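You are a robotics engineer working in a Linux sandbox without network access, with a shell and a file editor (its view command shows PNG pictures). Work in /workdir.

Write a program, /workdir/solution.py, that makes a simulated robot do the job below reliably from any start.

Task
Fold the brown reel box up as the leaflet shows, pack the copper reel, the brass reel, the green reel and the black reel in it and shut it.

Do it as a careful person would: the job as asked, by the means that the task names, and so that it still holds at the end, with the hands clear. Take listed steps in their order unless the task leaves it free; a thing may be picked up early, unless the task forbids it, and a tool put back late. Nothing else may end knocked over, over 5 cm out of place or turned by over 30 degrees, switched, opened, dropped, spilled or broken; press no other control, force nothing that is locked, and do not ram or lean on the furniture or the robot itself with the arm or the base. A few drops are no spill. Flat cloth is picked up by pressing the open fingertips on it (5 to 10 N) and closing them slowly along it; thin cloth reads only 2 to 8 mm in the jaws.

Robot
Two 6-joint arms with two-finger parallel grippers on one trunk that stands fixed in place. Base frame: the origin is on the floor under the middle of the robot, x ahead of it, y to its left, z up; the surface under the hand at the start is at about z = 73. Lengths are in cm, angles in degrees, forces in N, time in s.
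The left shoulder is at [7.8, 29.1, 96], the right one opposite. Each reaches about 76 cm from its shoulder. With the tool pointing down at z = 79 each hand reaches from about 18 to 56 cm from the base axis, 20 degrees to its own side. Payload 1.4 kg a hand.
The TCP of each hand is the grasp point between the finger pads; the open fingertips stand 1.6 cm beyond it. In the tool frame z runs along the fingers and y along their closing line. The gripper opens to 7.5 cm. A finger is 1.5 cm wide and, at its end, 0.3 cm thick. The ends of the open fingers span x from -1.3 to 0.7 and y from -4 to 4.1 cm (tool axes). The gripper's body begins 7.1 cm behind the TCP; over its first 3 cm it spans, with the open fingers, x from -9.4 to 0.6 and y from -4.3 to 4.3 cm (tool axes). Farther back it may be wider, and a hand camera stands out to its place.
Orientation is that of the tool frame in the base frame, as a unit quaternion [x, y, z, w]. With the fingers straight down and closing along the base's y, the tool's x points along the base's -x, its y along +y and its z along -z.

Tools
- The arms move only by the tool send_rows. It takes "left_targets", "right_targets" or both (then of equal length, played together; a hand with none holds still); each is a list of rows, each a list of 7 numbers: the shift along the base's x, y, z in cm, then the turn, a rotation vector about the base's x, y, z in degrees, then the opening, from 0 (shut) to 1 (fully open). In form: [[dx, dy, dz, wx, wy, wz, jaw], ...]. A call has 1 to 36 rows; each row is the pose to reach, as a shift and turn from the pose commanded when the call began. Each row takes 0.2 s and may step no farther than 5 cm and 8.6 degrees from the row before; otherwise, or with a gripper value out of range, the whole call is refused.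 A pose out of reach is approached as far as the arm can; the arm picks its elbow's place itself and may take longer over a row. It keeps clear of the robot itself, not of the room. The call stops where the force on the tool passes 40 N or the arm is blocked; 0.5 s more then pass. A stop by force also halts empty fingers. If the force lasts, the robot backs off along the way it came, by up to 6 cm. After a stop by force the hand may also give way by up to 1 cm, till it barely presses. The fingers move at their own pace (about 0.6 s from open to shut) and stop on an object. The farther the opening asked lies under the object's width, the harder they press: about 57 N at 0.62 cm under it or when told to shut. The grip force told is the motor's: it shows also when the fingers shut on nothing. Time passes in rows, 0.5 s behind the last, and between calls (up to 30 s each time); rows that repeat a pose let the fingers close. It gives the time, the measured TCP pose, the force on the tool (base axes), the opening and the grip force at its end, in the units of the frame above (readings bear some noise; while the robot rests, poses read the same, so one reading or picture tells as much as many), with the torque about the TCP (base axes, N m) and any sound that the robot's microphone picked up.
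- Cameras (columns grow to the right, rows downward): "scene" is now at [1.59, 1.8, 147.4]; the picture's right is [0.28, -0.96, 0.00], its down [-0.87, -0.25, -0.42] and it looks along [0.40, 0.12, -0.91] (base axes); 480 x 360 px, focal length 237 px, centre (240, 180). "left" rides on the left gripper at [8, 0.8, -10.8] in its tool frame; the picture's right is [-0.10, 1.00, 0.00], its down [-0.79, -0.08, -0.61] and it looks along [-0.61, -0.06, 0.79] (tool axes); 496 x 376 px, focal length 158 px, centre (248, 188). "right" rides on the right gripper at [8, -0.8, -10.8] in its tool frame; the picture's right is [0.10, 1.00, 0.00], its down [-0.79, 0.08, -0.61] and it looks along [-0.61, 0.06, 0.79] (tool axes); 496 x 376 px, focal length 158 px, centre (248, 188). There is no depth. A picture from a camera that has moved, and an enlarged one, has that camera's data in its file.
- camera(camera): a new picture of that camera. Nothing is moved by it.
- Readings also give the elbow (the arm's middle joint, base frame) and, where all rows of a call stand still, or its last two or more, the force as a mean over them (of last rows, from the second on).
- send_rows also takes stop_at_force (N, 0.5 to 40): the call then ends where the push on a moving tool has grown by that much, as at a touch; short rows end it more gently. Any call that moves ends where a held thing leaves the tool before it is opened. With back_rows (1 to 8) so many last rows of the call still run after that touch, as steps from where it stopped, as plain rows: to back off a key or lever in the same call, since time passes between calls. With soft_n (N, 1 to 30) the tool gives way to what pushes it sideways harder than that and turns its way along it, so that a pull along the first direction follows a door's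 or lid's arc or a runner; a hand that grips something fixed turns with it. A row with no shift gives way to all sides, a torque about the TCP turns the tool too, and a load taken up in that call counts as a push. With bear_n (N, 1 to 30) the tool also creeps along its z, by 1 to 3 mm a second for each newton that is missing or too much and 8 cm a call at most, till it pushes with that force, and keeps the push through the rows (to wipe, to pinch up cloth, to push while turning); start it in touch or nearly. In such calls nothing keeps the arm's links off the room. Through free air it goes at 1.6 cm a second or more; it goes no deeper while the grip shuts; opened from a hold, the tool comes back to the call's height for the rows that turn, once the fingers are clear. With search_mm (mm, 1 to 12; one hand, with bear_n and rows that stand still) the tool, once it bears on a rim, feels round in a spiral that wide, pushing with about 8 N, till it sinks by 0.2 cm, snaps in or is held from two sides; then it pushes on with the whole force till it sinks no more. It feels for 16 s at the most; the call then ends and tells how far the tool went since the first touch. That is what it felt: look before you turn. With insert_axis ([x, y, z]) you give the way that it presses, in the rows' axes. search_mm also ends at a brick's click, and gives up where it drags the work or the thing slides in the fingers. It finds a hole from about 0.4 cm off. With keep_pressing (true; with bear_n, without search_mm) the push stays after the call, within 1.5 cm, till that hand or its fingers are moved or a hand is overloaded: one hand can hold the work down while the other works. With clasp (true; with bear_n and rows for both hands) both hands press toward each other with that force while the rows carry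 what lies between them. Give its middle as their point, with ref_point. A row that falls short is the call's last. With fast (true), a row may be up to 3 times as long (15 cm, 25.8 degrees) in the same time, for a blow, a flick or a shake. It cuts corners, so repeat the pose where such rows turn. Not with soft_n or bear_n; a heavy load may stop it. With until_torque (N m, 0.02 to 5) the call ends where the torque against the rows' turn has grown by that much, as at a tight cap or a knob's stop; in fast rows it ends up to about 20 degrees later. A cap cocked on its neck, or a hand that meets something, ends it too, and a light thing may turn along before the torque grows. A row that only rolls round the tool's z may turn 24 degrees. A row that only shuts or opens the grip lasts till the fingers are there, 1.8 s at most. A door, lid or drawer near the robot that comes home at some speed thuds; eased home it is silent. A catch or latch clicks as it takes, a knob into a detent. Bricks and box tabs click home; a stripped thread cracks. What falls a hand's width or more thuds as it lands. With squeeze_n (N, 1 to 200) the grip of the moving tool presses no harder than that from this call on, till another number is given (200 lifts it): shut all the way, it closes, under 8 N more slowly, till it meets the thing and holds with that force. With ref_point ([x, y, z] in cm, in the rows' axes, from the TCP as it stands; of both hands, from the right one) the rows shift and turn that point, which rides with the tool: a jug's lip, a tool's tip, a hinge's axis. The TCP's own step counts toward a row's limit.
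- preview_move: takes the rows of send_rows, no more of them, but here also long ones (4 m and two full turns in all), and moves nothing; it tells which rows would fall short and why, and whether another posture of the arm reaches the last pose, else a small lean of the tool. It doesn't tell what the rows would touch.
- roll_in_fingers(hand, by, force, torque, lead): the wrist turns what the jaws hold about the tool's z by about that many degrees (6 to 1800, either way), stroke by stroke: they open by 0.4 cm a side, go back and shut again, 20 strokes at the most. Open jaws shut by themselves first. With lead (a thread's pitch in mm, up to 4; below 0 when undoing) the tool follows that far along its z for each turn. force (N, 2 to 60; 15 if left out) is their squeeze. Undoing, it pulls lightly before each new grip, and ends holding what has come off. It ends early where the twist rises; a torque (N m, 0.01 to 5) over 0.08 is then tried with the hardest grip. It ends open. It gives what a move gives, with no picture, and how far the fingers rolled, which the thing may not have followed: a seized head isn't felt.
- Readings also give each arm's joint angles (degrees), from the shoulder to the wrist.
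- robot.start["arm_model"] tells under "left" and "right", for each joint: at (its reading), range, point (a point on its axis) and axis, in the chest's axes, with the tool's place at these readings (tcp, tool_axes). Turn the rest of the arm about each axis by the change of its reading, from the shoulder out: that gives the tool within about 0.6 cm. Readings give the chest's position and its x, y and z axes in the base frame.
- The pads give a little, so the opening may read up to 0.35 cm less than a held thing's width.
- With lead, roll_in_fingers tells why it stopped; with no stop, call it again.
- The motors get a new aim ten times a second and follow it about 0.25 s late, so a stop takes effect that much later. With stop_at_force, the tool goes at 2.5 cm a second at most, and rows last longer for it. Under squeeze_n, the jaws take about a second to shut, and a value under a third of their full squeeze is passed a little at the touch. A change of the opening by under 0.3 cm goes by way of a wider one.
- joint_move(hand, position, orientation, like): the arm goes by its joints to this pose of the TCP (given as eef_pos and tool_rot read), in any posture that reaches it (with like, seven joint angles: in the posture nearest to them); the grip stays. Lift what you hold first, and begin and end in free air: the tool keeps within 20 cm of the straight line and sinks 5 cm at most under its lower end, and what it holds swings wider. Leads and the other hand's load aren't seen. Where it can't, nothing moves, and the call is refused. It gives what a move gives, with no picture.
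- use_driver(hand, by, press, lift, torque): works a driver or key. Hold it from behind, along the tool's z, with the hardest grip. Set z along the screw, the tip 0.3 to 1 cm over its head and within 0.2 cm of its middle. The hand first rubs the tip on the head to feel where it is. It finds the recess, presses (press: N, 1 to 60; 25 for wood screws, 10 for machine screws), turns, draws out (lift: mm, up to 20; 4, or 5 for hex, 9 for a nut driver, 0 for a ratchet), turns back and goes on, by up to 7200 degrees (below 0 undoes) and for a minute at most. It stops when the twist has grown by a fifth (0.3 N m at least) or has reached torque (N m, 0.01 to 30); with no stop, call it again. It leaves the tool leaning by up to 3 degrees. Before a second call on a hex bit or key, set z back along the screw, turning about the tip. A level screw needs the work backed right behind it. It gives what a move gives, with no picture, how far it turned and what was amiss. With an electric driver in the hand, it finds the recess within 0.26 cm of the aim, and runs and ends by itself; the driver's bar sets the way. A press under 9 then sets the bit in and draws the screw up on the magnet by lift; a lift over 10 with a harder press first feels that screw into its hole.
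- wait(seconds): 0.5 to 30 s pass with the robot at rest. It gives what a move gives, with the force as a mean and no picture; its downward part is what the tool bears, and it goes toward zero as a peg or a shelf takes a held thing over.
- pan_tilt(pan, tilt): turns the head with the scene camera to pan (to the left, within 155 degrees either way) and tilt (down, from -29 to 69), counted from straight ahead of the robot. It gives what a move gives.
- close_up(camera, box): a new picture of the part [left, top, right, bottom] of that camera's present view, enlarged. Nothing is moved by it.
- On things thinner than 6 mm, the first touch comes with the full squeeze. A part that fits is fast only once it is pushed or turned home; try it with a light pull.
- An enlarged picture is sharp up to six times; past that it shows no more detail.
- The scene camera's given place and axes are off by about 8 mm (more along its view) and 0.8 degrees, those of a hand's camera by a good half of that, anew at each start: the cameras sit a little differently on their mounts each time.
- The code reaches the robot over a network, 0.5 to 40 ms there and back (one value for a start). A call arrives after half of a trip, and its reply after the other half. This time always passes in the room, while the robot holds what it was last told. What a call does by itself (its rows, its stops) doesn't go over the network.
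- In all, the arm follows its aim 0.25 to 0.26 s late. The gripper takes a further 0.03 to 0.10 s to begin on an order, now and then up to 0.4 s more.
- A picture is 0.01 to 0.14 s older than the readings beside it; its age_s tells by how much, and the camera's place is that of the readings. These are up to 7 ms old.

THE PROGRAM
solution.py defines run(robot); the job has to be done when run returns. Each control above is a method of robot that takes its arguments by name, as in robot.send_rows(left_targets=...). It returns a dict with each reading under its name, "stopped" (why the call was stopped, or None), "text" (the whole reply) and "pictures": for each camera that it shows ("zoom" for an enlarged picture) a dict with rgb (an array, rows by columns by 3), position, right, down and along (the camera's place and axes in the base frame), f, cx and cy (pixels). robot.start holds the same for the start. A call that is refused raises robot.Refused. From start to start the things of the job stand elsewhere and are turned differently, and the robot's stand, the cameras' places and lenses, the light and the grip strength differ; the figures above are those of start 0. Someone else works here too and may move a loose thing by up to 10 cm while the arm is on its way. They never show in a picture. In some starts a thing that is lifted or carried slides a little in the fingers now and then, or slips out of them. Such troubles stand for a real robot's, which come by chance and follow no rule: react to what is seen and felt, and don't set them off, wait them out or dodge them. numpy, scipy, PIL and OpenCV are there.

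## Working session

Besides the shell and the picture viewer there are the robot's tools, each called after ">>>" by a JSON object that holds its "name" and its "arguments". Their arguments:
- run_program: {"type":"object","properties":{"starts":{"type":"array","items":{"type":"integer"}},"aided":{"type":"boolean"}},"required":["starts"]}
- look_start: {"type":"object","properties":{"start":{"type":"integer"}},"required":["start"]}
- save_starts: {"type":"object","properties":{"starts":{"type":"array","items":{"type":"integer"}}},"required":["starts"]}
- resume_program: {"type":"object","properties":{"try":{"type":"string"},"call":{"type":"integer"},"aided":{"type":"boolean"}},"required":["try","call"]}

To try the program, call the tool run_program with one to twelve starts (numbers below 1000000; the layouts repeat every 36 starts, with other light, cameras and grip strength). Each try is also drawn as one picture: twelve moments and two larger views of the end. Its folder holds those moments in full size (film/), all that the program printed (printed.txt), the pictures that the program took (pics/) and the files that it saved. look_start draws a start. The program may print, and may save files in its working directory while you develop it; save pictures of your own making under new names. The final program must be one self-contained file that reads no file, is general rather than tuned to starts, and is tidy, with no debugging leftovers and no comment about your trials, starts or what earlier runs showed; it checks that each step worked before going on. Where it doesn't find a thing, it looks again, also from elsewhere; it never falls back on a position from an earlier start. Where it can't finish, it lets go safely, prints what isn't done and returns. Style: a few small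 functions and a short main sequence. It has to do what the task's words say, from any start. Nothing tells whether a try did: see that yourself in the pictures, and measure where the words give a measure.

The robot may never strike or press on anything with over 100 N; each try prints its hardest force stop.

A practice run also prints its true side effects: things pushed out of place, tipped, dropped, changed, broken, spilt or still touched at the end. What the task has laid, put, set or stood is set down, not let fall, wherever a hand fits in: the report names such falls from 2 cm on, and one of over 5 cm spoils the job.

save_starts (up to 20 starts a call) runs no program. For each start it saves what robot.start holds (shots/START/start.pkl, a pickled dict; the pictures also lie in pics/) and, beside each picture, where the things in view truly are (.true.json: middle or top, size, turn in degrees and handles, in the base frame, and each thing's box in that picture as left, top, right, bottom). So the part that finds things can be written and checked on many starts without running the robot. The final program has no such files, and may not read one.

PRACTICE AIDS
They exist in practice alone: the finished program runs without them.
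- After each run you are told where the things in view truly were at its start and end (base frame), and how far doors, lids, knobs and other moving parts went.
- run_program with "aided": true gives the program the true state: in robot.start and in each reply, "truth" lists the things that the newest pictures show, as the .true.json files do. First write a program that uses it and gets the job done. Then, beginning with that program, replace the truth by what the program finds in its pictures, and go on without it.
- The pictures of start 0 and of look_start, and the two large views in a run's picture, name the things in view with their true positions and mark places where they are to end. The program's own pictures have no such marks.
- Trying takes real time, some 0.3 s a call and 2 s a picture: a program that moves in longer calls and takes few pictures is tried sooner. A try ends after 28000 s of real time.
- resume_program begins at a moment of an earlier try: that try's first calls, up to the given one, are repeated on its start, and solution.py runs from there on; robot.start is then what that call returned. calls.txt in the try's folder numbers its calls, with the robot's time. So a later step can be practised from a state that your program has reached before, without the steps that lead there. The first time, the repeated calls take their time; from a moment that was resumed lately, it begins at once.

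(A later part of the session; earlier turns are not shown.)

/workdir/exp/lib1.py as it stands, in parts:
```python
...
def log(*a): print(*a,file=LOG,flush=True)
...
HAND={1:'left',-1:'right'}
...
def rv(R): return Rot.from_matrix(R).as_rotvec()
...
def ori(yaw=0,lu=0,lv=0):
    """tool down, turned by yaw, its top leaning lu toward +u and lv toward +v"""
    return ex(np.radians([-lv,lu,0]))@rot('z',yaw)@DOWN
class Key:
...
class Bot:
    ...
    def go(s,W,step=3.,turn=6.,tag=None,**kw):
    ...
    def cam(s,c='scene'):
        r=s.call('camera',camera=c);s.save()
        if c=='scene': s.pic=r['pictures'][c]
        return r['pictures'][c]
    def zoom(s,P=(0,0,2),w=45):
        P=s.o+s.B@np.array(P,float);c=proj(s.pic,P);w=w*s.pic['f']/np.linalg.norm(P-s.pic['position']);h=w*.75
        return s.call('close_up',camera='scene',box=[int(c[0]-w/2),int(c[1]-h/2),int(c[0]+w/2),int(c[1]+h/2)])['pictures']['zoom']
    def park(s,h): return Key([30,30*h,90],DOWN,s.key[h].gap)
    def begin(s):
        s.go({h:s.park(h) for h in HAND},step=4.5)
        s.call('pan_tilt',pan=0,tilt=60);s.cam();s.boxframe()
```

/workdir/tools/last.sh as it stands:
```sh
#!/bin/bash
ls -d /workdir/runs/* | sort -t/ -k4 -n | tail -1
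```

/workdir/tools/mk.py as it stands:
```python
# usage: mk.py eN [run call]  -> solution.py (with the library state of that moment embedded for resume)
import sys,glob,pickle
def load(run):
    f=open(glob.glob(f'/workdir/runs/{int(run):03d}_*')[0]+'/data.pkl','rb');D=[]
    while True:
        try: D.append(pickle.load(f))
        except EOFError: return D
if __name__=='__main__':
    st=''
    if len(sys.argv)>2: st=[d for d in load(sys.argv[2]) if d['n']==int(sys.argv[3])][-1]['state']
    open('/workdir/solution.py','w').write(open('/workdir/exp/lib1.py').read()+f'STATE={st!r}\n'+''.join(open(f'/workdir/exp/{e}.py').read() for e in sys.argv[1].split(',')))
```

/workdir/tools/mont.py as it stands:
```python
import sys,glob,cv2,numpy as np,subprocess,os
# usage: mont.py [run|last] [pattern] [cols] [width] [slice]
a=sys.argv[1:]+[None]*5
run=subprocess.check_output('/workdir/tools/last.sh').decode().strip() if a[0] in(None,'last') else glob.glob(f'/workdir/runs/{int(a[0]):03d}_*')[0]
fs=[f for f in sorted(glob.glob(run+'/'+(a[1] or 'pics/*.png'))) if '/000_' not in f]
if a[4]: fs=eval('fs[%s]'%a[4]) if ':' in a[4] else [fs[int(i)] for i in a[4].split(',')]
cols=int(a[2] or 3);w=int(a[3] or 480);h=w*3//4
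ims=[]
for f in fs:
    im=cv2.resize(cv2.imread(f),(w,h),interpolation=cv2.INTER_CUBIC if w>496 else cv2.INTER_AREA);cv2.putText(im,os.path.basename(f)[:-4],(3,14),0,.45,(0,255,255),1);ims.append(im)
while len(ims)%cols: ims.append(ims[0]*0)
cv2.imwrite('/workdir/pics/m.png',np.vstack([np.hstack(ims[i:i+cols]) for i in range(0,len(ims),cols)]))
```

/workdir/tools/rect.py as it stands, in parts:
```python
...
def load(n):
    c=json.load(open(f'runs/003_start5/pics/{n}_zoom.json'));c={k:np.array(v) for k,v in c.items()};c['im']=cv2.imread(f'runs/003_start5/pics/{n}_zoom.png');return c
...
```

```bash
cd /workdir; cut -c1-200 $(tools/last.sh)/log.txt | grep -v anchor
```

```text
   >> ['stopped in row 4 (right hand): the force on the tool passed its limit at 40 N (the readings are from after the stop); the commanded pose is now the measured one']
#30 squeeze t=73 LF=77 LB=77 | r e[0. 0. 0.] F1 w7.42/0
#31 pinch t=76 LS=79 | r e[-0.2 -0.2 -0.5] F18 w4.39/0
#33 off t=79 | r e[0. -0.1 -0.2] F4 w7.25/0
#37 hold t=84 | l e[-0.6 -0.3 -0.4] F24 w0.01/43
#38 sweep t=89 | r e[-0. 1.1 -0.4] F2 w0.00/40
#39 dwell t=97 | r e[-0.1 1.2 -0.3] F3 w0.00/40
#40 off t=98 | r e[0.1 0.1 -0.1] F3 w0.00/39
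#42 grip t=105 | r e[-0. 0. -0.2] F2 w0.00/44
   >> ['right hand out of reach, approached as far as the arm can: row 11 (row 11: the arm would meet the other arm; short by 0.2 cm and 4.0 degrees)']
   short 2.68
#43 ear t=107 | r e[-2.2 1. 0.1] F2 w0.00/44
   >> ['right hand out of reach, approached as far as the arm can: row 1 (row 1: the arm would meet the other arm; short by 0.4 cm and 7.0 degrees)']
   short 5.05
#45 off t=111 | r e[0.4 0.1 -4.2] F3 w0.17/0
#47 grip t=116 | r e[-1.6 -1.6 -0.8] F3 w0.00/44
#48 ear t=121 | r e[-1.4 -1.8 -0.7] F4 w0.00/44
#50 off t=127 | r e[-1.2 -1.7 -0.6] F1 w3.00/0
#53 end t=132 LS=79 LF=77 LB=76
   >> ["right hand out of reach, approached as far as the arm can: row 15 (row 15: the arm would meet the robot's body; short by 3.5 cm and 0.0 degrees)"]
   short 6.47
   >> ["right hand out of reach, approached as far as the arm can: row 1 (row 1: the arm would meet the robot's body; short by 3.7 cm and 1.0 degrees)"]
   short 11.9
#56 squeeze t=137 | r e[-1.6 -2.1 7.5] F2 w7.34/0
   >> ["right hand out of reach, approached as far as the arm can: row 1 (row 1: the arm would meet the robot's body; short by 3.9 cm and 2.0 degrees)"]
   short 11.79
#57 pinch0 t=139 | r e[-1.7 -2. 7.3] F1 w5.56/0
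#58 pinch1 t=140 | r e[-1.7 -1.6 -0.4] F20 w4.72/0
#59 pinch2 t=142 LF=88 | r e[-1.4 -1.7 -0.4] F18 w4.18/0
   >> ["right hand out of reach, approached as far as the arm can: row 4 (row 4: the arm would meet the robot's body; short by 0.6 cm and 3.0 degrees)"]
   short 2.15
#61 off t=145 box[0.7 0.1 0.1]-0/0 LF=77 | r e[-0.1 -0.6 -1. ] F2 w7.43/0
   ANCHOR refused it found no way there; nothing moved
   >> ["right hand out of reach, approached as far as the arm can: row 1 (row 1: the arm would meet the robot's body; short by 1.0 cm and 5.0 degrees)"]
   short 2.83
#64 hold t=150 | l e[-0.7 -0.2 -0.7] F20 w0.01/43
   >> ["right hand out of reach, approached as far as the arm can: row 1 (row 1: the arm would meet the robot's body; short by 0.7 cm and 5.0 degrees)"]
   short 4.64
#65 sweep0 t=150 | r e[2.3 -1.2 2.8] F1 w0.00/43
#66 sweep1 t=151 | r e[1.5 1.1 1. ] F1 w0.00/44
#67 sweep2 t=152 | r e[1.6 0.8 0.5] F2 w0.00/43
#68 sweep3 t=153 | r e[2.2 1.3 1.2] F2 w0.00/43
#69 sweep4 t=154 | r e[1. 1.4 1.1] F1 w0.00/43
#70 sweep5 t=155 | r e[1.2 1.2 0.9] F3 w0.00/43
#71 sweep6 t=156 | r e[1.3 1.1 0.7] F4 w0.00/43
#72 sweep7 t=158 | r e[1.5 0.5 0. ] F3 w2.01/0
#73 sweep8 t=158 | r e[0.3 -0.3 -1.1] F1 w5.02/0
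#74 sweep9 t=159 | r e[-1.3 -1.3 -2.2] F2 w6.98/0
#75 sweep10 t=160 | r e[-1.8 -1.3 -2.1] F1 w6.98/0
#76 sweep11 t=161 | r e[-1.7 -0.6 -1.4] F0 w5.92/0
#77 sweep12 t=162 | r e[-1.2 -0.1 -0.8] F2 w4.45/0
#78 click0 t=163 | r e[-0.2 0.8 0.4] F3 w2.47/0
#79 click1 t=164 | r e[-0.3 0.7 0.3] F2 w0.92/0
#80 click2 t=165 | r e[-0.3 0.7 0.3] F3 w0.00/40
#81 click3 t=166 | r e[-0.3 0.7 0.3] F2 w0.00/41
   >> ['right hand out of reach, approached as far as the arm can: row 4 (row 4: the arm would meet the other arm; short by 2.2 cm and 0.0 degrees)']
   short 2.51
#82 off t=168 | r e[-0.2 0.8 -2. ] F1 w3.54/0
#85 end t=174 LS=79 LF=77 LB=76
```

```bash
cd /workdir && cat > exp/e9.py <<'E'
import re
def run(robot):
    b=Bot(robot);b.begin();h=-1
    def probe(h,p,R,d,jaw,n=30):
        p0,R0=b.cmd[h];w=np.degrees(rv(R@R0.T))
        rows=[[*(np.array(p)+np.array(d)*i-p0),*w,jaw] for i in range(n)]
        r=robot.preview_move(**{HAND[h]+'_targets':[[float(x) for x in r] for r in rows]});t=r['text']
        m=re.search(r'row (\d+): ([^;)]*)',t)
        return (np.array(p)+np.array(d)*(int(m[1])-1),m[2][-22:]) if m else (None,t[:100])
    log(robot.preview_move(right_targets=[[-25,25,-10,0,0,0,1]])['text'][:600])
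    for yaw in (0,45,90,140,-45,-80):
        log('yaw',yaw,*[f'z{z}:{r[0][0] if r[0] is not None else None},{r[1][-6:]}' for z in (74.6,77,80,84,88,92) for r in [probe(h,[36,0,z],ori(yaw),[-1,0,0],1)]])
    for y in (-20,-10,10):
        log('y',y,*[f'yaw{yaw}:{r[0][0] if r[0] is not None else None},{r[1][-6:]}' for yaw in (0,90) for r in [probe(h,[36,y,75],ori(yaw),[-1,0,0],1)]])
    for lu in (-10,-20,-30,-45,-60):
        log('lu',lu,*[f'yaw{yaw}:{r[0][0] if r[0] is not None else None},{r[1][-6:]}' for yaw in (0,90) for r in [probe(h,[45,0,75],ori(yaw,lu),[-1,0,0],1)]])
    out=[]
    for yl,lv in ((0,0),(0,25),(-90,25),(60,0),(-140,10)):
        b.go({1:Key([38,4,79],ori(yl,0,lv),0)},step=4.5,turn=7.5)
        for yaw,lr,x,z in ((0,0,38,80),(0,-25,38,80),(90,0,38,80),(90,-20,32,80),(-70,0,38,84),(140,0,30,76),(0,0,46,80),(0,-20,38,90)):
            r=probe(h,[x,-18,z],ori(yaw,0,lr),[0,.7,0],0,36);out.append((b.cmd[1],r,ori(yaw,0,lr)))
    pickle.dump(out,open('gap.pkl','wb'))
    b.go({1:b.park(1)},step=4.5,turn=7.5)
    b.go({h:Key([40,-12,84],ori(0,15,-10),7.5)},step=4.5,turn=7.5);b.go({h:Key([40,-12,84],ori(150,20,0),7.5)},step=4.5,turn=7.5);b.cam('right')
E
python3 tools/mk.py st,e9
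```

```text
(no output)
```

>>> {"name": "run_program", "arguments": {"starts": [0], "aided": true}}

```text
start 0: the program crashed; ended at 17 s after 103 calls; force stops 0; side effects: none; picture: runs/027_start0/film.png
truly, at the start (base frame, cm): brown reel box middle [38.1, 4.8, 73.1], turned -96.0 degrees; copper reel middle [19.8, -11.7, 74.0], turned -4.0 degrees; brown reel box inside top [38.3, 4.8, 73.3], turned -96.0 degrees; brass reel middle [21.8, 30.1, 74.0], turned -62.0 degrees; green reel middle [32.0, -16.0, 74.0], turned -86.0 degrees; black reel middle [53.9, 26.8, 74.0], turned -71.0 degrees; brown reel box right side middle [36.9, -6.9, 73.1], turned to 0.0 degrees (shut 90.0, open 0.0); brown reel box right front ear middle [27.7, -5.9, 73.1], turned to -0.0 degrees (shut 90.0, open 0.0); brown reel box right back ear middle [46.0, -7.8, 73.1], turned to 0.0 degrees (shut 90.0, open 0.0); brown reel box front wall middle [28.9, 5.7, 73.1], turned to -0.0 degrees (shut 90.0, open 0.0); brown reel box left front ear middle [30.1, 17.4, 73.1], turned to -0.0 degrees (shut 90.0, open 0.0); brown reel box wall top middle [26.1, 6.0, 73.1], turned to -0.0 degrees (shut 90.0, open 0.0); brown reel box inner wall middle [23.2, 6.3, 73.1], turned to -0.0 degrees (shut 90.0, open 0.0); brown reel box left side middle [39.3, 16.4, 73.1], turned to 0.0 degrees (shut 90.0, open 0.0); brown reel box back wall middle [47.3, 3.8, 73.1], turned to -0.0 degrees (shut 90.0, open 0.0); brown reel box right lid wing middle [55.1, -7.7, 73.1], turned to 0.0 degrees (shut 90.0, open 0.0)
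truly, at the end (base frame, cm): brown reel box middle [38.1, 4.8, 73.1], turned -96.0 degrees; copper reel middle [19.8, -11.7, 74.0], turned -4.0 degrees; brown reel box inside top [38.3, 4.8, 73.3], turned -96.0 degrees; brass reel middle [21.8, 30.1, 74.0], turned -62.0 degrees; green reel middle [32.0, -16.0, 74.0], turned -86.0 degrees; black reel middle [53.9, 26.8, 74.0], turned -71.0 degrees; brown reel box front wall middle [28.9, 5.7, 73.1], turned to -0.0 degrees (shut 90.0, open 0.0); brown reel box back wall middle [47.3, 3.8, 73.1], turned to -0.0 degrees (shut 90.0, open 0.0); brown reel box right side middle [36.9, -6.9, 73.1], turned to 0.0 degrees (shut 90.0, open 0.0); brown reel box wall top middle [26.1, 6.0, 73.1], turned to -0.0 degrees (shut 90.0, open 0.0); brown reel box left side middle [39.3, 16.4, 73.1], turned to 0.0 degrees (shut 90.0, open 0.0); brown reel box right front ear middle [27.7, -5.9, 73.1], turned to -0.0 degrees (shut 90.0, open 0.0); brown reel box right back ear middle [46.0, -7.8, 73.1], turned to 0.0 degrees (shut 90.0, open 0.0); brown reel box inner wall middle [23.2, 6.3, 73.1], turned to -0.0 degrees (shut 90.0, open 0.0); brown reel box left front ear middle [30.1, 17.4, 73.1], turned to -0.0 degrees (shut 90.0, open 0.0); brown reel box left back ear middle [48.4, 15.5, 73.1], turned to 0.0 degrees (shut 90.0, open 0.0)
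truly, parts that move: brown reel box right side turns from 90 (shut) to 0 (open) degrees: 0 at the start, 0 to 0 on the way, 0 at the end; brown reel box right front ear turns from 90 (shut) to 0 (open) degrees: -0 at the start, -0 to -0 on the way, -0 at the end; brown reel box right back ear turns from 90 (shut) to 0 (open) degrees: 0 at the start, 0 to 0 on the way, 0 at the end; brown reel box front wall turns from 90 (shut) to 0 (open) degrees: -0 at the start, -0 to -0 on the way, -0 at the end; brown reel box left front ear turns from 90 (shut) to 0 (open) degrees: -0 at the start, -0 to -0 on the way, -0 at the end; brown reel box wall top turns from 90 (shut) to 0 (open) degrees: -0 at the start, -0 to -0 on the way, -0 at the end; brown reel box inner wall turns from 90 (shut) to 0 (open) degrees: -0 at the start, -0 to -0 on the way, -0 at the end; brown reel box left side turns from 90 (shut) to 0 (open) degrees: 0 at the start, 0 to 0 on the way, 0 at the end
Traceback (most recent call last):
  File "solution.py", line 211, in run
    b.go({1:b.park(1)},step=4.5,turn=7.5)
    ~~~~^^^^^^^^^^^^^^^^^^^^^^^^^^^^^^^^^
  File "solution.py", line 110, in go
    s.call('send_rows',**{HAND[h]+'_targets':[[*map(float,r[h][0]-s.cmd[h][0]),*map(float,np.degrees(rv(r[h][1]@s.cmd[h][1].T))),float(np.clip(r[h][2]/7.5,0,1))] for r in part] for h in W},**kw)
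    ~~~~~~^^^^^^^^^^^^^^^^^^^^^^^^^^^^^^^^^^^^^^^^^^^^^^^^^^^^^^^^^^^^^^^^^^^^^^^^^^^^^^^^^^^^^^^^^^^^^^^^^^^^^^^^^^^^^^^^^^^^^^^^^^^^^^^^^^^^^^^^^^^^^^^^^^^^^^^^^^^^^^^^^^^^^^^^^^^^^^^^^^^^^^^^
  File "solution.py", line 65, in call
    r=s.take(getattr(s.robot,name)(**kw));s.n+=1;return r
             ~~~~~~~~~~~~~~~~~~~~~^^^^^^
Refused: row 1 steps farther than a row can; nothing moved
```

```bash
cd /workdir; cut -c1-600 $(tools/last.sh)/log.txt | grep -v anchor; python3 tools/mont.py last 'pics/*.png' 2 700
```

```text
right hand would fall short: row 1 (row 1: the arm would meet the robot's body; short by 18.7 cm and 0.0 degrees; no clear posture reaches the last pose from here)
yaw 0 z74.6:25.0,s body z77:16,s body z80:16,s body z84:16,s body z88:8,s body z92:8,s body
yaw 45 z74.6:22.0,s body z77:21,s body z80:21,s body z84:19,s body z88:None, reach z92:None, reach
yaw 90 z74.6:22.0,s body z77:22,s body z80:22,s body z84:20,s body z88:None, reach z92:None, reach
yaw 140 z74.6:27.0,s body z77:27,s body z80:27,s body z84:21,s body z88:8,s body z92:8,s body
yaw -45 z74.6:23.0,s body z77:20,s body z80:20,s body z84:19,s body z88:10,oulder z92:10,oulder
yaw -80 z74.6:36.0,oulder z77:36,oulder z80:36,oulder z84:36,oulder z88:36,oulder z92:36,oulder
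y -20 yaw0:25,s body yaw90:22,s body
y -10 yaw0:25,s body yaw90:22,s body
y 10 yaw0:25,s body yaw90:22,s body
lu -10 yaw0:28,s body yaw90:23,s body
lu -20 yaw0:29,s body yaw90:24,s body
lu -30 yaw0:31,s body yaw90:25,s body
lu -45 yaw0:29,s body yaw90:30,s body
lu -60 yaw0:31,s body yaw90:35,s body
   !! ik left [ 42.  33. 103.  37.  83. 262.] 0.0
   >> ['left hand out of reach, approached as far as the arm can: row 4 (row 4: joint 6 at its end (1 is at the shoulder); short by 0.2 cm and 6.0 degrees)']
   short 1.62
   !! ik left [  0.   4. 115.  61.  90. 360.] 0.0
   >> ['left hand out of reach, approached as far as the arm can: row 1 (row 1: joint 6 at its end (1 is at the shoulder); short by 0.1 cm and 7.0 degrees)']
   short 27.93
```

View /workdir/pics/m.png

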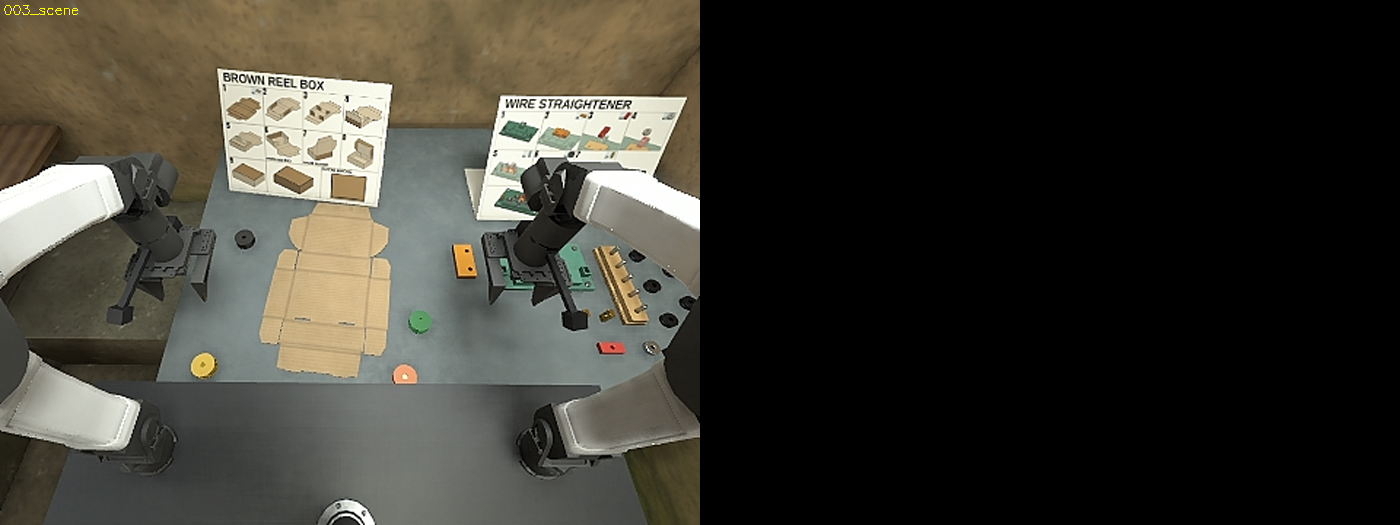

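```bash
cd /workdir
cat tools/overview.py tools/rect.py; python3 - <<'E'
import json,glob
for s in range(36):
    T={}
    for f in glob.glob(f'/workdir/shots/{s}/pics/*.true.json'):
        t=json.load(open(f));t=t if isinstance(t,list) else t['things']
        for x in t: T[x['name']]=x
    b=T['brown reel box'];print(s,[round(x) for x in b['centre'][:2]],round(b['yaw']+90),*[f"{n[:2]}{[round(x) for x in T[n+' reel']['centre'][:2]]}".replace(' ','') if n+' reel' in T else n[:2]+'?' for n in('copper','green','brass','black')])
E
```

```text
import json,pickle,numpy as np,cv2
rows=[]
for s in range(36):
    th={}
    for c in ['scene','left','right']:
        for t in json.load(open(f'shots/{s}/pics/000_{c}.true.json'))['things']:
            th[t['name']]=t
    d=pickle.load(open(f'shots/{s}/start.pkl','rb'))
    b=[t for n,t in th.items() if n.endswith('box')]
    print(s,[(t['name'],t['centre'],t['size'],t['yaw']) for t in b], d['head pan, tilt'], d['chest position'])
    print('    ',[(n.split()[0],t['centre'][:2],t['size'][::2]) for n,t in th.items() if 'box' not in n])
    rows.append(d['pictures']['scene']['rgb'])
for k in range(3):
    im=np.vstack([np.hstack(rows[k*12+i*4:k*12+i*4+4]) for i in range(3)])
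    cv2.imwrite(f'pics/ov{k}.png',im[:,:,::-1])
import json,cv2,numpy as np
from scipy.optimize import least_squares
from scipy.spatial.transform import Rotation as Rot
def load(n):
    c=json.load(open(f'runs/003_start5/pics/{n}_zoom.json'));c={k:np.array(v) for k,v in c.items()};c['im']=cv2.imread(f'runs/003_start5/pics/{n}_zoom.png');return c
def proj(p,P):
    d=P-p['position'];return np.stack([p['cx']+p['f']*(d@p['right'])/(d@p['along']),p['cy']+p['f']*(d@p['down'])/(d@p['along'])],-1)
A,B=load('007'),load('008')
# crease crossings picked in the two close-ups
obs=[(A,[-6.5,9.15],(229/2,(1017-720)/2)),(A,[-6.5,-9.15],(746/2,(914-720)/2)),(B,[6.5,9.15],((1184-960)/2,(1285-720)/2)),(B,[6.5,-9.15],((1667-960)/2,(1195-720)/2)),(A,[-6.32,14.27],(85/2,(1043-720)/2)),(A,[-6.32,-14.27],(880/2,(887-720)/2)),(B,[6.32,14.27],((1050-960)/2,(1311-720)/2)),(B,[6.32,-14.27],((1798-960)/2,(1174-720)/2))]
def W(x,P): return Rot.from_rotvec([0,0,x[3]]).apply(P.reshape(-1,3)).reshape(P.shape)+x[:3]
r=least_squares(lambda x:np.concatenate([proj(c,W(x,np.array(p+[.3])))-q for c,p,q in obs]),[41.9,-16.9,73,np.radians(-12)]);print(r.x,np.abs(r.fun).max())
s=30;u=np.arange(30,-19,-1/s);v=np.arange(15.5,-15.5,-1/s);V,U=np.meshgrid(v,u);P=W(r.x,np.stack([U,V,U*0+.3],-1))
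o=[cv2.remap(c['im'],*(proj(c,P)-.5).astype(np.float32).transpose(2,0,1),cv2.INTER_CUBIC) for c in(A,B)]
im=np.where((U<1)[...,None],o[0],o[1]).copy()
for k in range(-18,30):
    y=int((30-k)*s)
    for j in range(-15,16): cv2.circle(im,(int((15.5-j)*s),y),1 if k%5 or j%5 else 3,(255,0,0),-1)
    cv2.putText(im,str(k),(455,y+4),0,.4,(0,0,160),1)
cv2.imwrite('pics/rect.png',im)
g=np.where((U<1)[...,None],o[0],o[1]).astype(int);m=((g[...,2]-g[...,0])>35).astype(np.uint8)
cs,h=cv2.findContours(m,cv2.RETR_CCOMP,cv2.CHAIN_APPROX_NONE)
for c in cs:
    if len(c)>150: print([(round(30-y/s,2),round(15.5-x/s,2)) for x,y in cv2.approxPolyDP(c,2.6,True)[:,0].tolist()])
0 [38, 5] -6 co[20,-12] gr[32,-16] br[22,30] bl[54,27]
1 [35, -6] -2 co[28,-29] gr[39,-31] br[39,16] bl[54,19]
2 [40, -14] 28 co[37,-38] gr[48,-37] br[40,14] bl[30,13]
3 [31, -4] -4 co[40,-22] gr[31,-32] br[38,18] bl[52,18]
4 [41, 13] -21 co[54,-13] gr[28,-23] br[26,31] bl[50,32]
5 [42, -17] -12 co[39,-39] gr[55,-36] br[40,11] bl[65,14]
6 [33, 2] 20 co[40,-14] gr[48,-17] br[37,28] bl[29,30]
7 [40, 7] 14 co[34,-17] gr[49,-22] br[41,25] bl[29,24]
8 [42, -5] 9 co[47,-31] gr[68,-25] br[56,20] bl[37,14]
9 [43, 2] 25 co[32,-26] gr[52,-18] br[34,27] bl[70,23]
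10 [41, -12] 8 co[37,-30] gr[60,-33] br[34,13] bl[59,15]
11 [38, 0] -3 co[26,-40] gr[46,-29] br[27,19] bl[36,18]
12 [43, 6] 160 co[41,-28] gr[44,-16] br[38,29] bl[54,25]
13 [35, -4] 7 co[31,-38] gr[47,-30] br[32,16] bl[44,15]
14 [34, -3] -3 co[26,-21] gr[38,-22] br[31,19] bl[50,20]
15 [28, 8] 17 co[27,-14] gr[45,-12] br[38,31] bl[26,29]
16 [43, -4] -20 co[38,-30] gr? br[57,14] bl[48,16]
17 [43, 1] 17 co[38,-28] gr[61,-20] br[31,26] bl[40,22]
18 [46, -13] -5 co[59,-30] gr[32,-37] br[66,12] bl[46,12]
19 [38, 0] 14 co[62,-15] gr[48,-19] br[28,26] bl[61,24]
20 [38, -15] -25 co[30,-41] gr[36,-34] br[27,12] bl[51,8]
21 [35, -12] 13 co[38,-30] gr[54,-27] br[28,12] bl[54,13]
22 [40, -4] -19 co[41,-26] gr[60,-25] br[51,24] bl[37,18]
23 [43, -4] 14 co[46,-30] gr[57,-31] br[45,20] bl[31,22]
24 [45, -7] 16 co[48,-34] gr[62,-28] br[50,16] bl[40,17]
25 [41, 2] -27 co[41,-25] gr[24,-29] br[33,19] bl[60,19]
26 [43, -3] 1 co[46,-26] gr[33,-32] br[41,22] bl[30,18]
27 [46, 3] -20 co[48,-22] gr[28,-18] br[31,24] bl[56,26]
28 [32, -4] 34 co[26,-33] gr[50,-21] br[35,23] bl[56,17]
29 [31, -13] 8 co[22,-33] gr[42,-33] br[52,12] bl[43,14]
30 [34, -3] 31 co[51,-22] gr[29,-31] br[25,23] bl[43,21]
31 [33, 7] 0 co[43,-14] gr[39,-27] br[33,31] bl[44,30]
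32 [37, -7] -3 co[28,-42] gr[40,-26] br[30,17] bl[43,14]
33 [44, 10] -26 co[33,-13] gr[57,-15] br[50,34] bl[35,29]
34 [37, -3] 27 co[41,-29] gr[51,-22] br[64,23] bl[33,20]
35 [46, 0] 7 co[33,-27] gr[51,-24] br[35,26] bl[58,20]
```

View /workdir/pics/ov0.png

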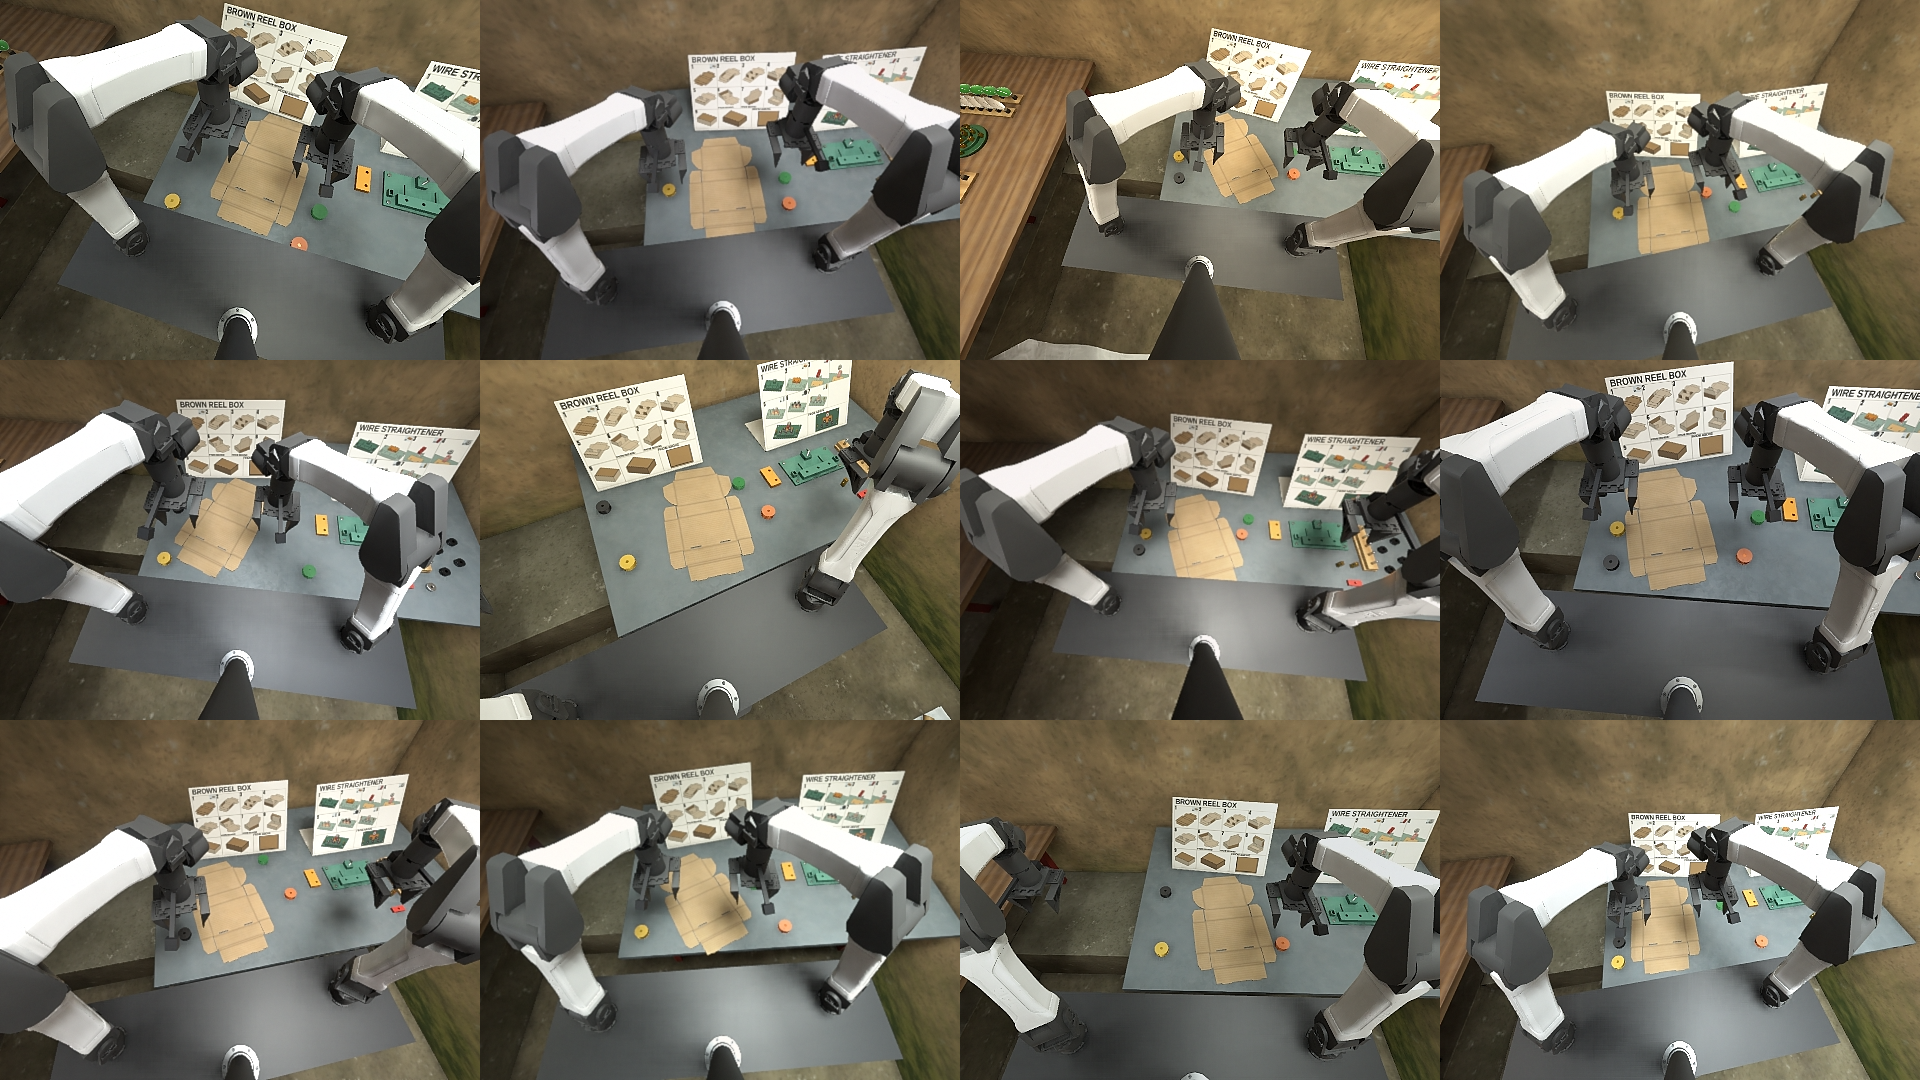

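```bash
cd /workdir && cat > tools/top.py <<'E'
import pickle,numpy as np,cv2,json,glob,sys
sys.path.insert(0,'/workdir/tools');from cal import O
S=3.2;X,Y=np.meshgrid(np.arange(90,5,-1/S),np.arange(45,-55,-1/S),indexing='ij');ims=[]
for s in range(36):
    p=pickle.load(open(f'/workdir/shots/{s}/start.pkl','rb'))['pictures']['scene'];d=np.stack([X,Y,X*0+73],-1)-p['position'];z=d@p['along']
    im=cv2.remap(p['rgb'][...,::-1].copy(),(p['cx']+p['f']*(d@p['right'])/z-.5).astype('f4'),(p['cy']+p['f']*(d@p['down'])/z-.5).astype('f4'),cv2.INTER_CUBIC)
    for x in(20,60,70,80): cv2.line(im,(0,int((90-x)*S)),(400,int((90-x)*S)),(0,0,255) if x==70 else (255,120,0),1)
    cv2.putText(im,str(s),(3,16),0,.6,(0,255,255),2);ims.append(im)
cv2.imwrite('/workdir/pics/m.png',np.vstack([np.hstack(ims[i:i+6]) for i in range(0,36,6)]))
E
python3 tools/top.py
```

```text
(no output)
```

View /workdir/pics/m.png

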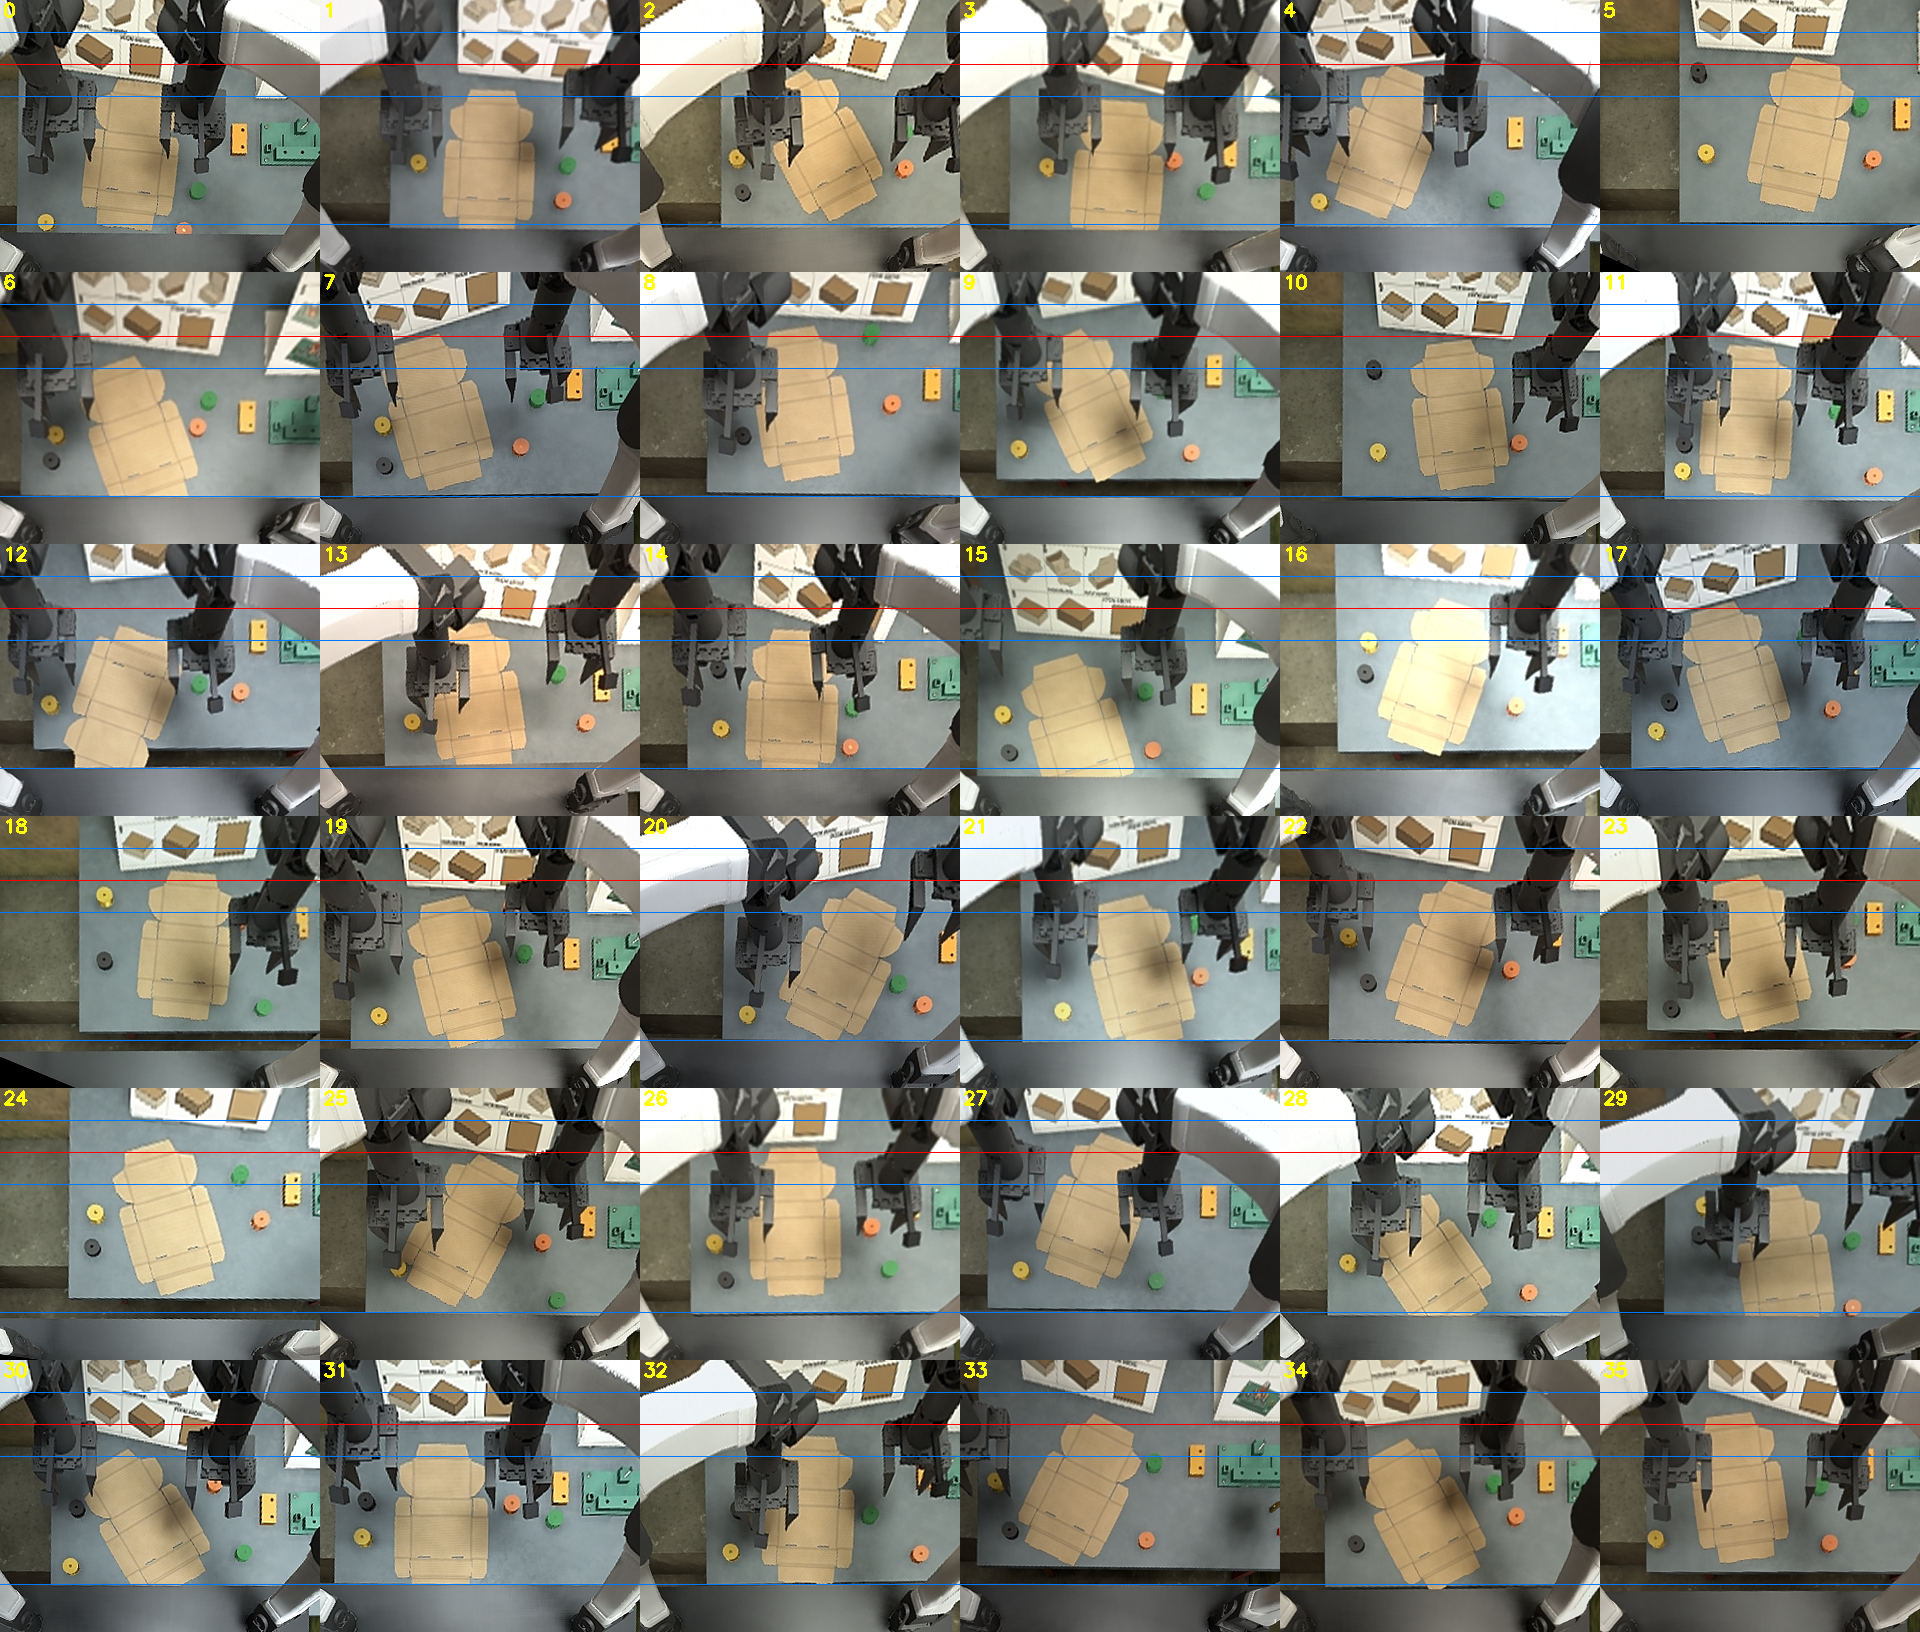

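```bash
cd /workdir && cat > exp/e9.py <<'E'
def run(robot):
    b=Bot(robot);b.begin();b.zoom((27,0,0),25)
    b.go({1:Key([58,6,75.5],ori(0,-70,0),7.5)},step=4.5,turn=7.5);b.cam('left')
    b.go({1:Key([58,28,80],ori(-80,-60,0),7.5)},step=4.5,turn=7.5)
    b.go({1:Key([68,33,78],ori(-80,-70,10),7.5)},step=4.5,turn=7.5);b.cam('left')
    b.go({-1:Key([50,-14,82],ori(80,-60,-20),7.5)},step=4.5,turn=7.5)
    b.go({-1:Key([60,-14,78],ori(80,-70,-20),7.5)},step=4.5,turn=7.5);b.cam('right')
E
python3 tools/mk.py st,e9
```

```text
(no output)
```

>>> {"name": "run_program", "arguments": {"starts": [0], "aided": true}}

```text
start 0: the program ran to its end; ended at 14 s after 12 calls; force stops 1, the hardest at 40 N; side effects: none; picture: runs/028_start0/film.png
truly, at the start (base frame, cm): brown reel box middle [38.1, 4.8, 73.1], turned -96.0 degrees; copper reel middle [19.8, -11.7, 74.0], turned -4.0 degrees; brown reel box inside top [38.3, 4.8, 73.3], turned -96.0 degrees; brass reel middle [21.8, 30.1, 74.0], turned -62.0 degrees; green reel middle [32.0, -16.0, 74.0], turned -86.0 degrees; black reel middle [53.9, 26.8, 74.0], turned -71.0 degrees; brown reel box right side middle [36.9, -6.9, 73.1], turned to 0.0 degrees (shut 90.0, open 0.0); brown reel box right front ear middle [27.7, -5.9, 73.1], turned to -0.0 degrees (shut 90.0, open 0.0); brown reel box right back ear middle [46.0, -7.8, 73.1], turned to 0.0 degrees (shut 90.0, open 0.0); brown reel box front wall middle [28.9, 5.7, 73.1], turned to -0.0 degrees (shut 90.0, open 0.0); brown reel box left front ear middle [30.1, 17.4, 73.1], turned to -0.0 degrees (shut 90.0, open 0.0); brown reel box wall top middle [26.1, 6.0, 73.1], turned to -0.0 degrees (shut 90.0, open 0.0); brown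 reel box inner wall middle [23.2, 6.3, 73.1], turned to -0.0 degrees (shut 90.0, open 0.0); brown reel box left side middle [39.3, 16.4, 73.1], turned to 0.0 degrees (shut 90.0, open 0.0); brown reel box back wall middle [47.3, 3.8, 73.1], turned to -0.0 degrees (shut 90.0, open 0.0); brown reel box right lid wing middle [55.1, -7.7, 73.1], turned to 0.0 degrees (shut 90.0, open 0.0)
truly, at the end (base frame, cm): brown reel box middle [39.0, 4.3, 73.1], turned -96.0 degrees; copper reel middle [19.8, -11.7, 74.0], turned -4.0 degrees; brown reel box inside top [39.2, 4.3, 73.3], turned -96.0 degrees; brass reel middle [21.8, 30.1, 74.0], turned -62.0 degrees; green reel middle [32.0, -16.0, 74.0], turned -86.0 degrees; black reel middle [53.9, 26.8, 74.0], turned -71.0 degrees; brown reel box right lid wing middle [56.0, -8.3, 73.2], turned to -0.0 degrees (shut 90.0, open 0.0); brown reel box right back ear middle [46.9, -8.4, 73.2], turned to 0.3 degrees (shut 90.0, open 0.0); brown reel box lid middle [56.8, 2.3, 73.2], turned to 0.0 degrees (shut 90.0, open 0.0); brown reel box lid flap middle [65.0, 1.4, 73.2], turned to -0.1 degrees (shut 90.0, open 0.0); slide block middle [48.0, -28.5, 73.8], turned 0.0 degrees; brown reel box back wall middle [48.2, 3.3, 73.2], turned to 0.0 degrees (shut 90.0, open 0.0); brown reel box left lid wing middle [58.3, 12.8, 73.2], turned to 0.0 degrees (shut 90.0, open 0.0); brown reel box right side middle [37.7, -7.4, 73.2], turned to 0.2 degrees (shut 90.0, open 0.0); leaflet middle [78.1, 11.8, 86.3], turned -97.0 degrees; brown reel box left back ear middle [49.4, 14.9, 73.2], turned to 0.2 degrees (shut 90.0, open 0.0)
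truly, parts that move: brown reel box right side turns from 90 (shut) to 0 (open) degrees: 0 at the start, 0 to 0.2 on the way, 0.2 at the end; brown reel box right front ear turns from 90 (shut) to 0 (open) degrees: -0 at the start, -0 to -0 on the way, -0 at the end; brown reel box right back ear turns from 90 (shut) to 0 (open) degrees: 0 at the start, 0 to 0.3 on the way, 0.3 at the end; brown reel box front wall turns from 90 (shut) to 0 (open) degrees: -0 at the start, -0 to -0 on the way, -0 at the end; brown reel box left front ear turns from 90 (shut) to 0 (open) degrees: -0 at the start, -0 to -0 on the way, 0 at the end; brown reel box wall top turns from 90 (shut) to 0 (open) degrees: -0 at the start, -0 to -0 on the way, -0 at the end; brown reel box inner wall turns from 90 (shut) to 0 (open) degrees: -0 at the start, -0 to -0 on the way, -0 at the end; brown reel box left side turns from 90 (shut) to 0 (open) degrees: 0 at the start, 0 to 0.3 on the way, 0.3 at the end
```

```bash
cd /workdir; cut -c1-300 $(tools/last.sh)/log.txt | grep -v anchor; python3 tools/mont.py last 'pics/*.png' 2 700 1:
```

```text
   >> ['stopped in row 10 (left hand): the force on the tool passed its limit at 40 N (the readings are from after the stop); the commanded pose is now the measured one']
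```

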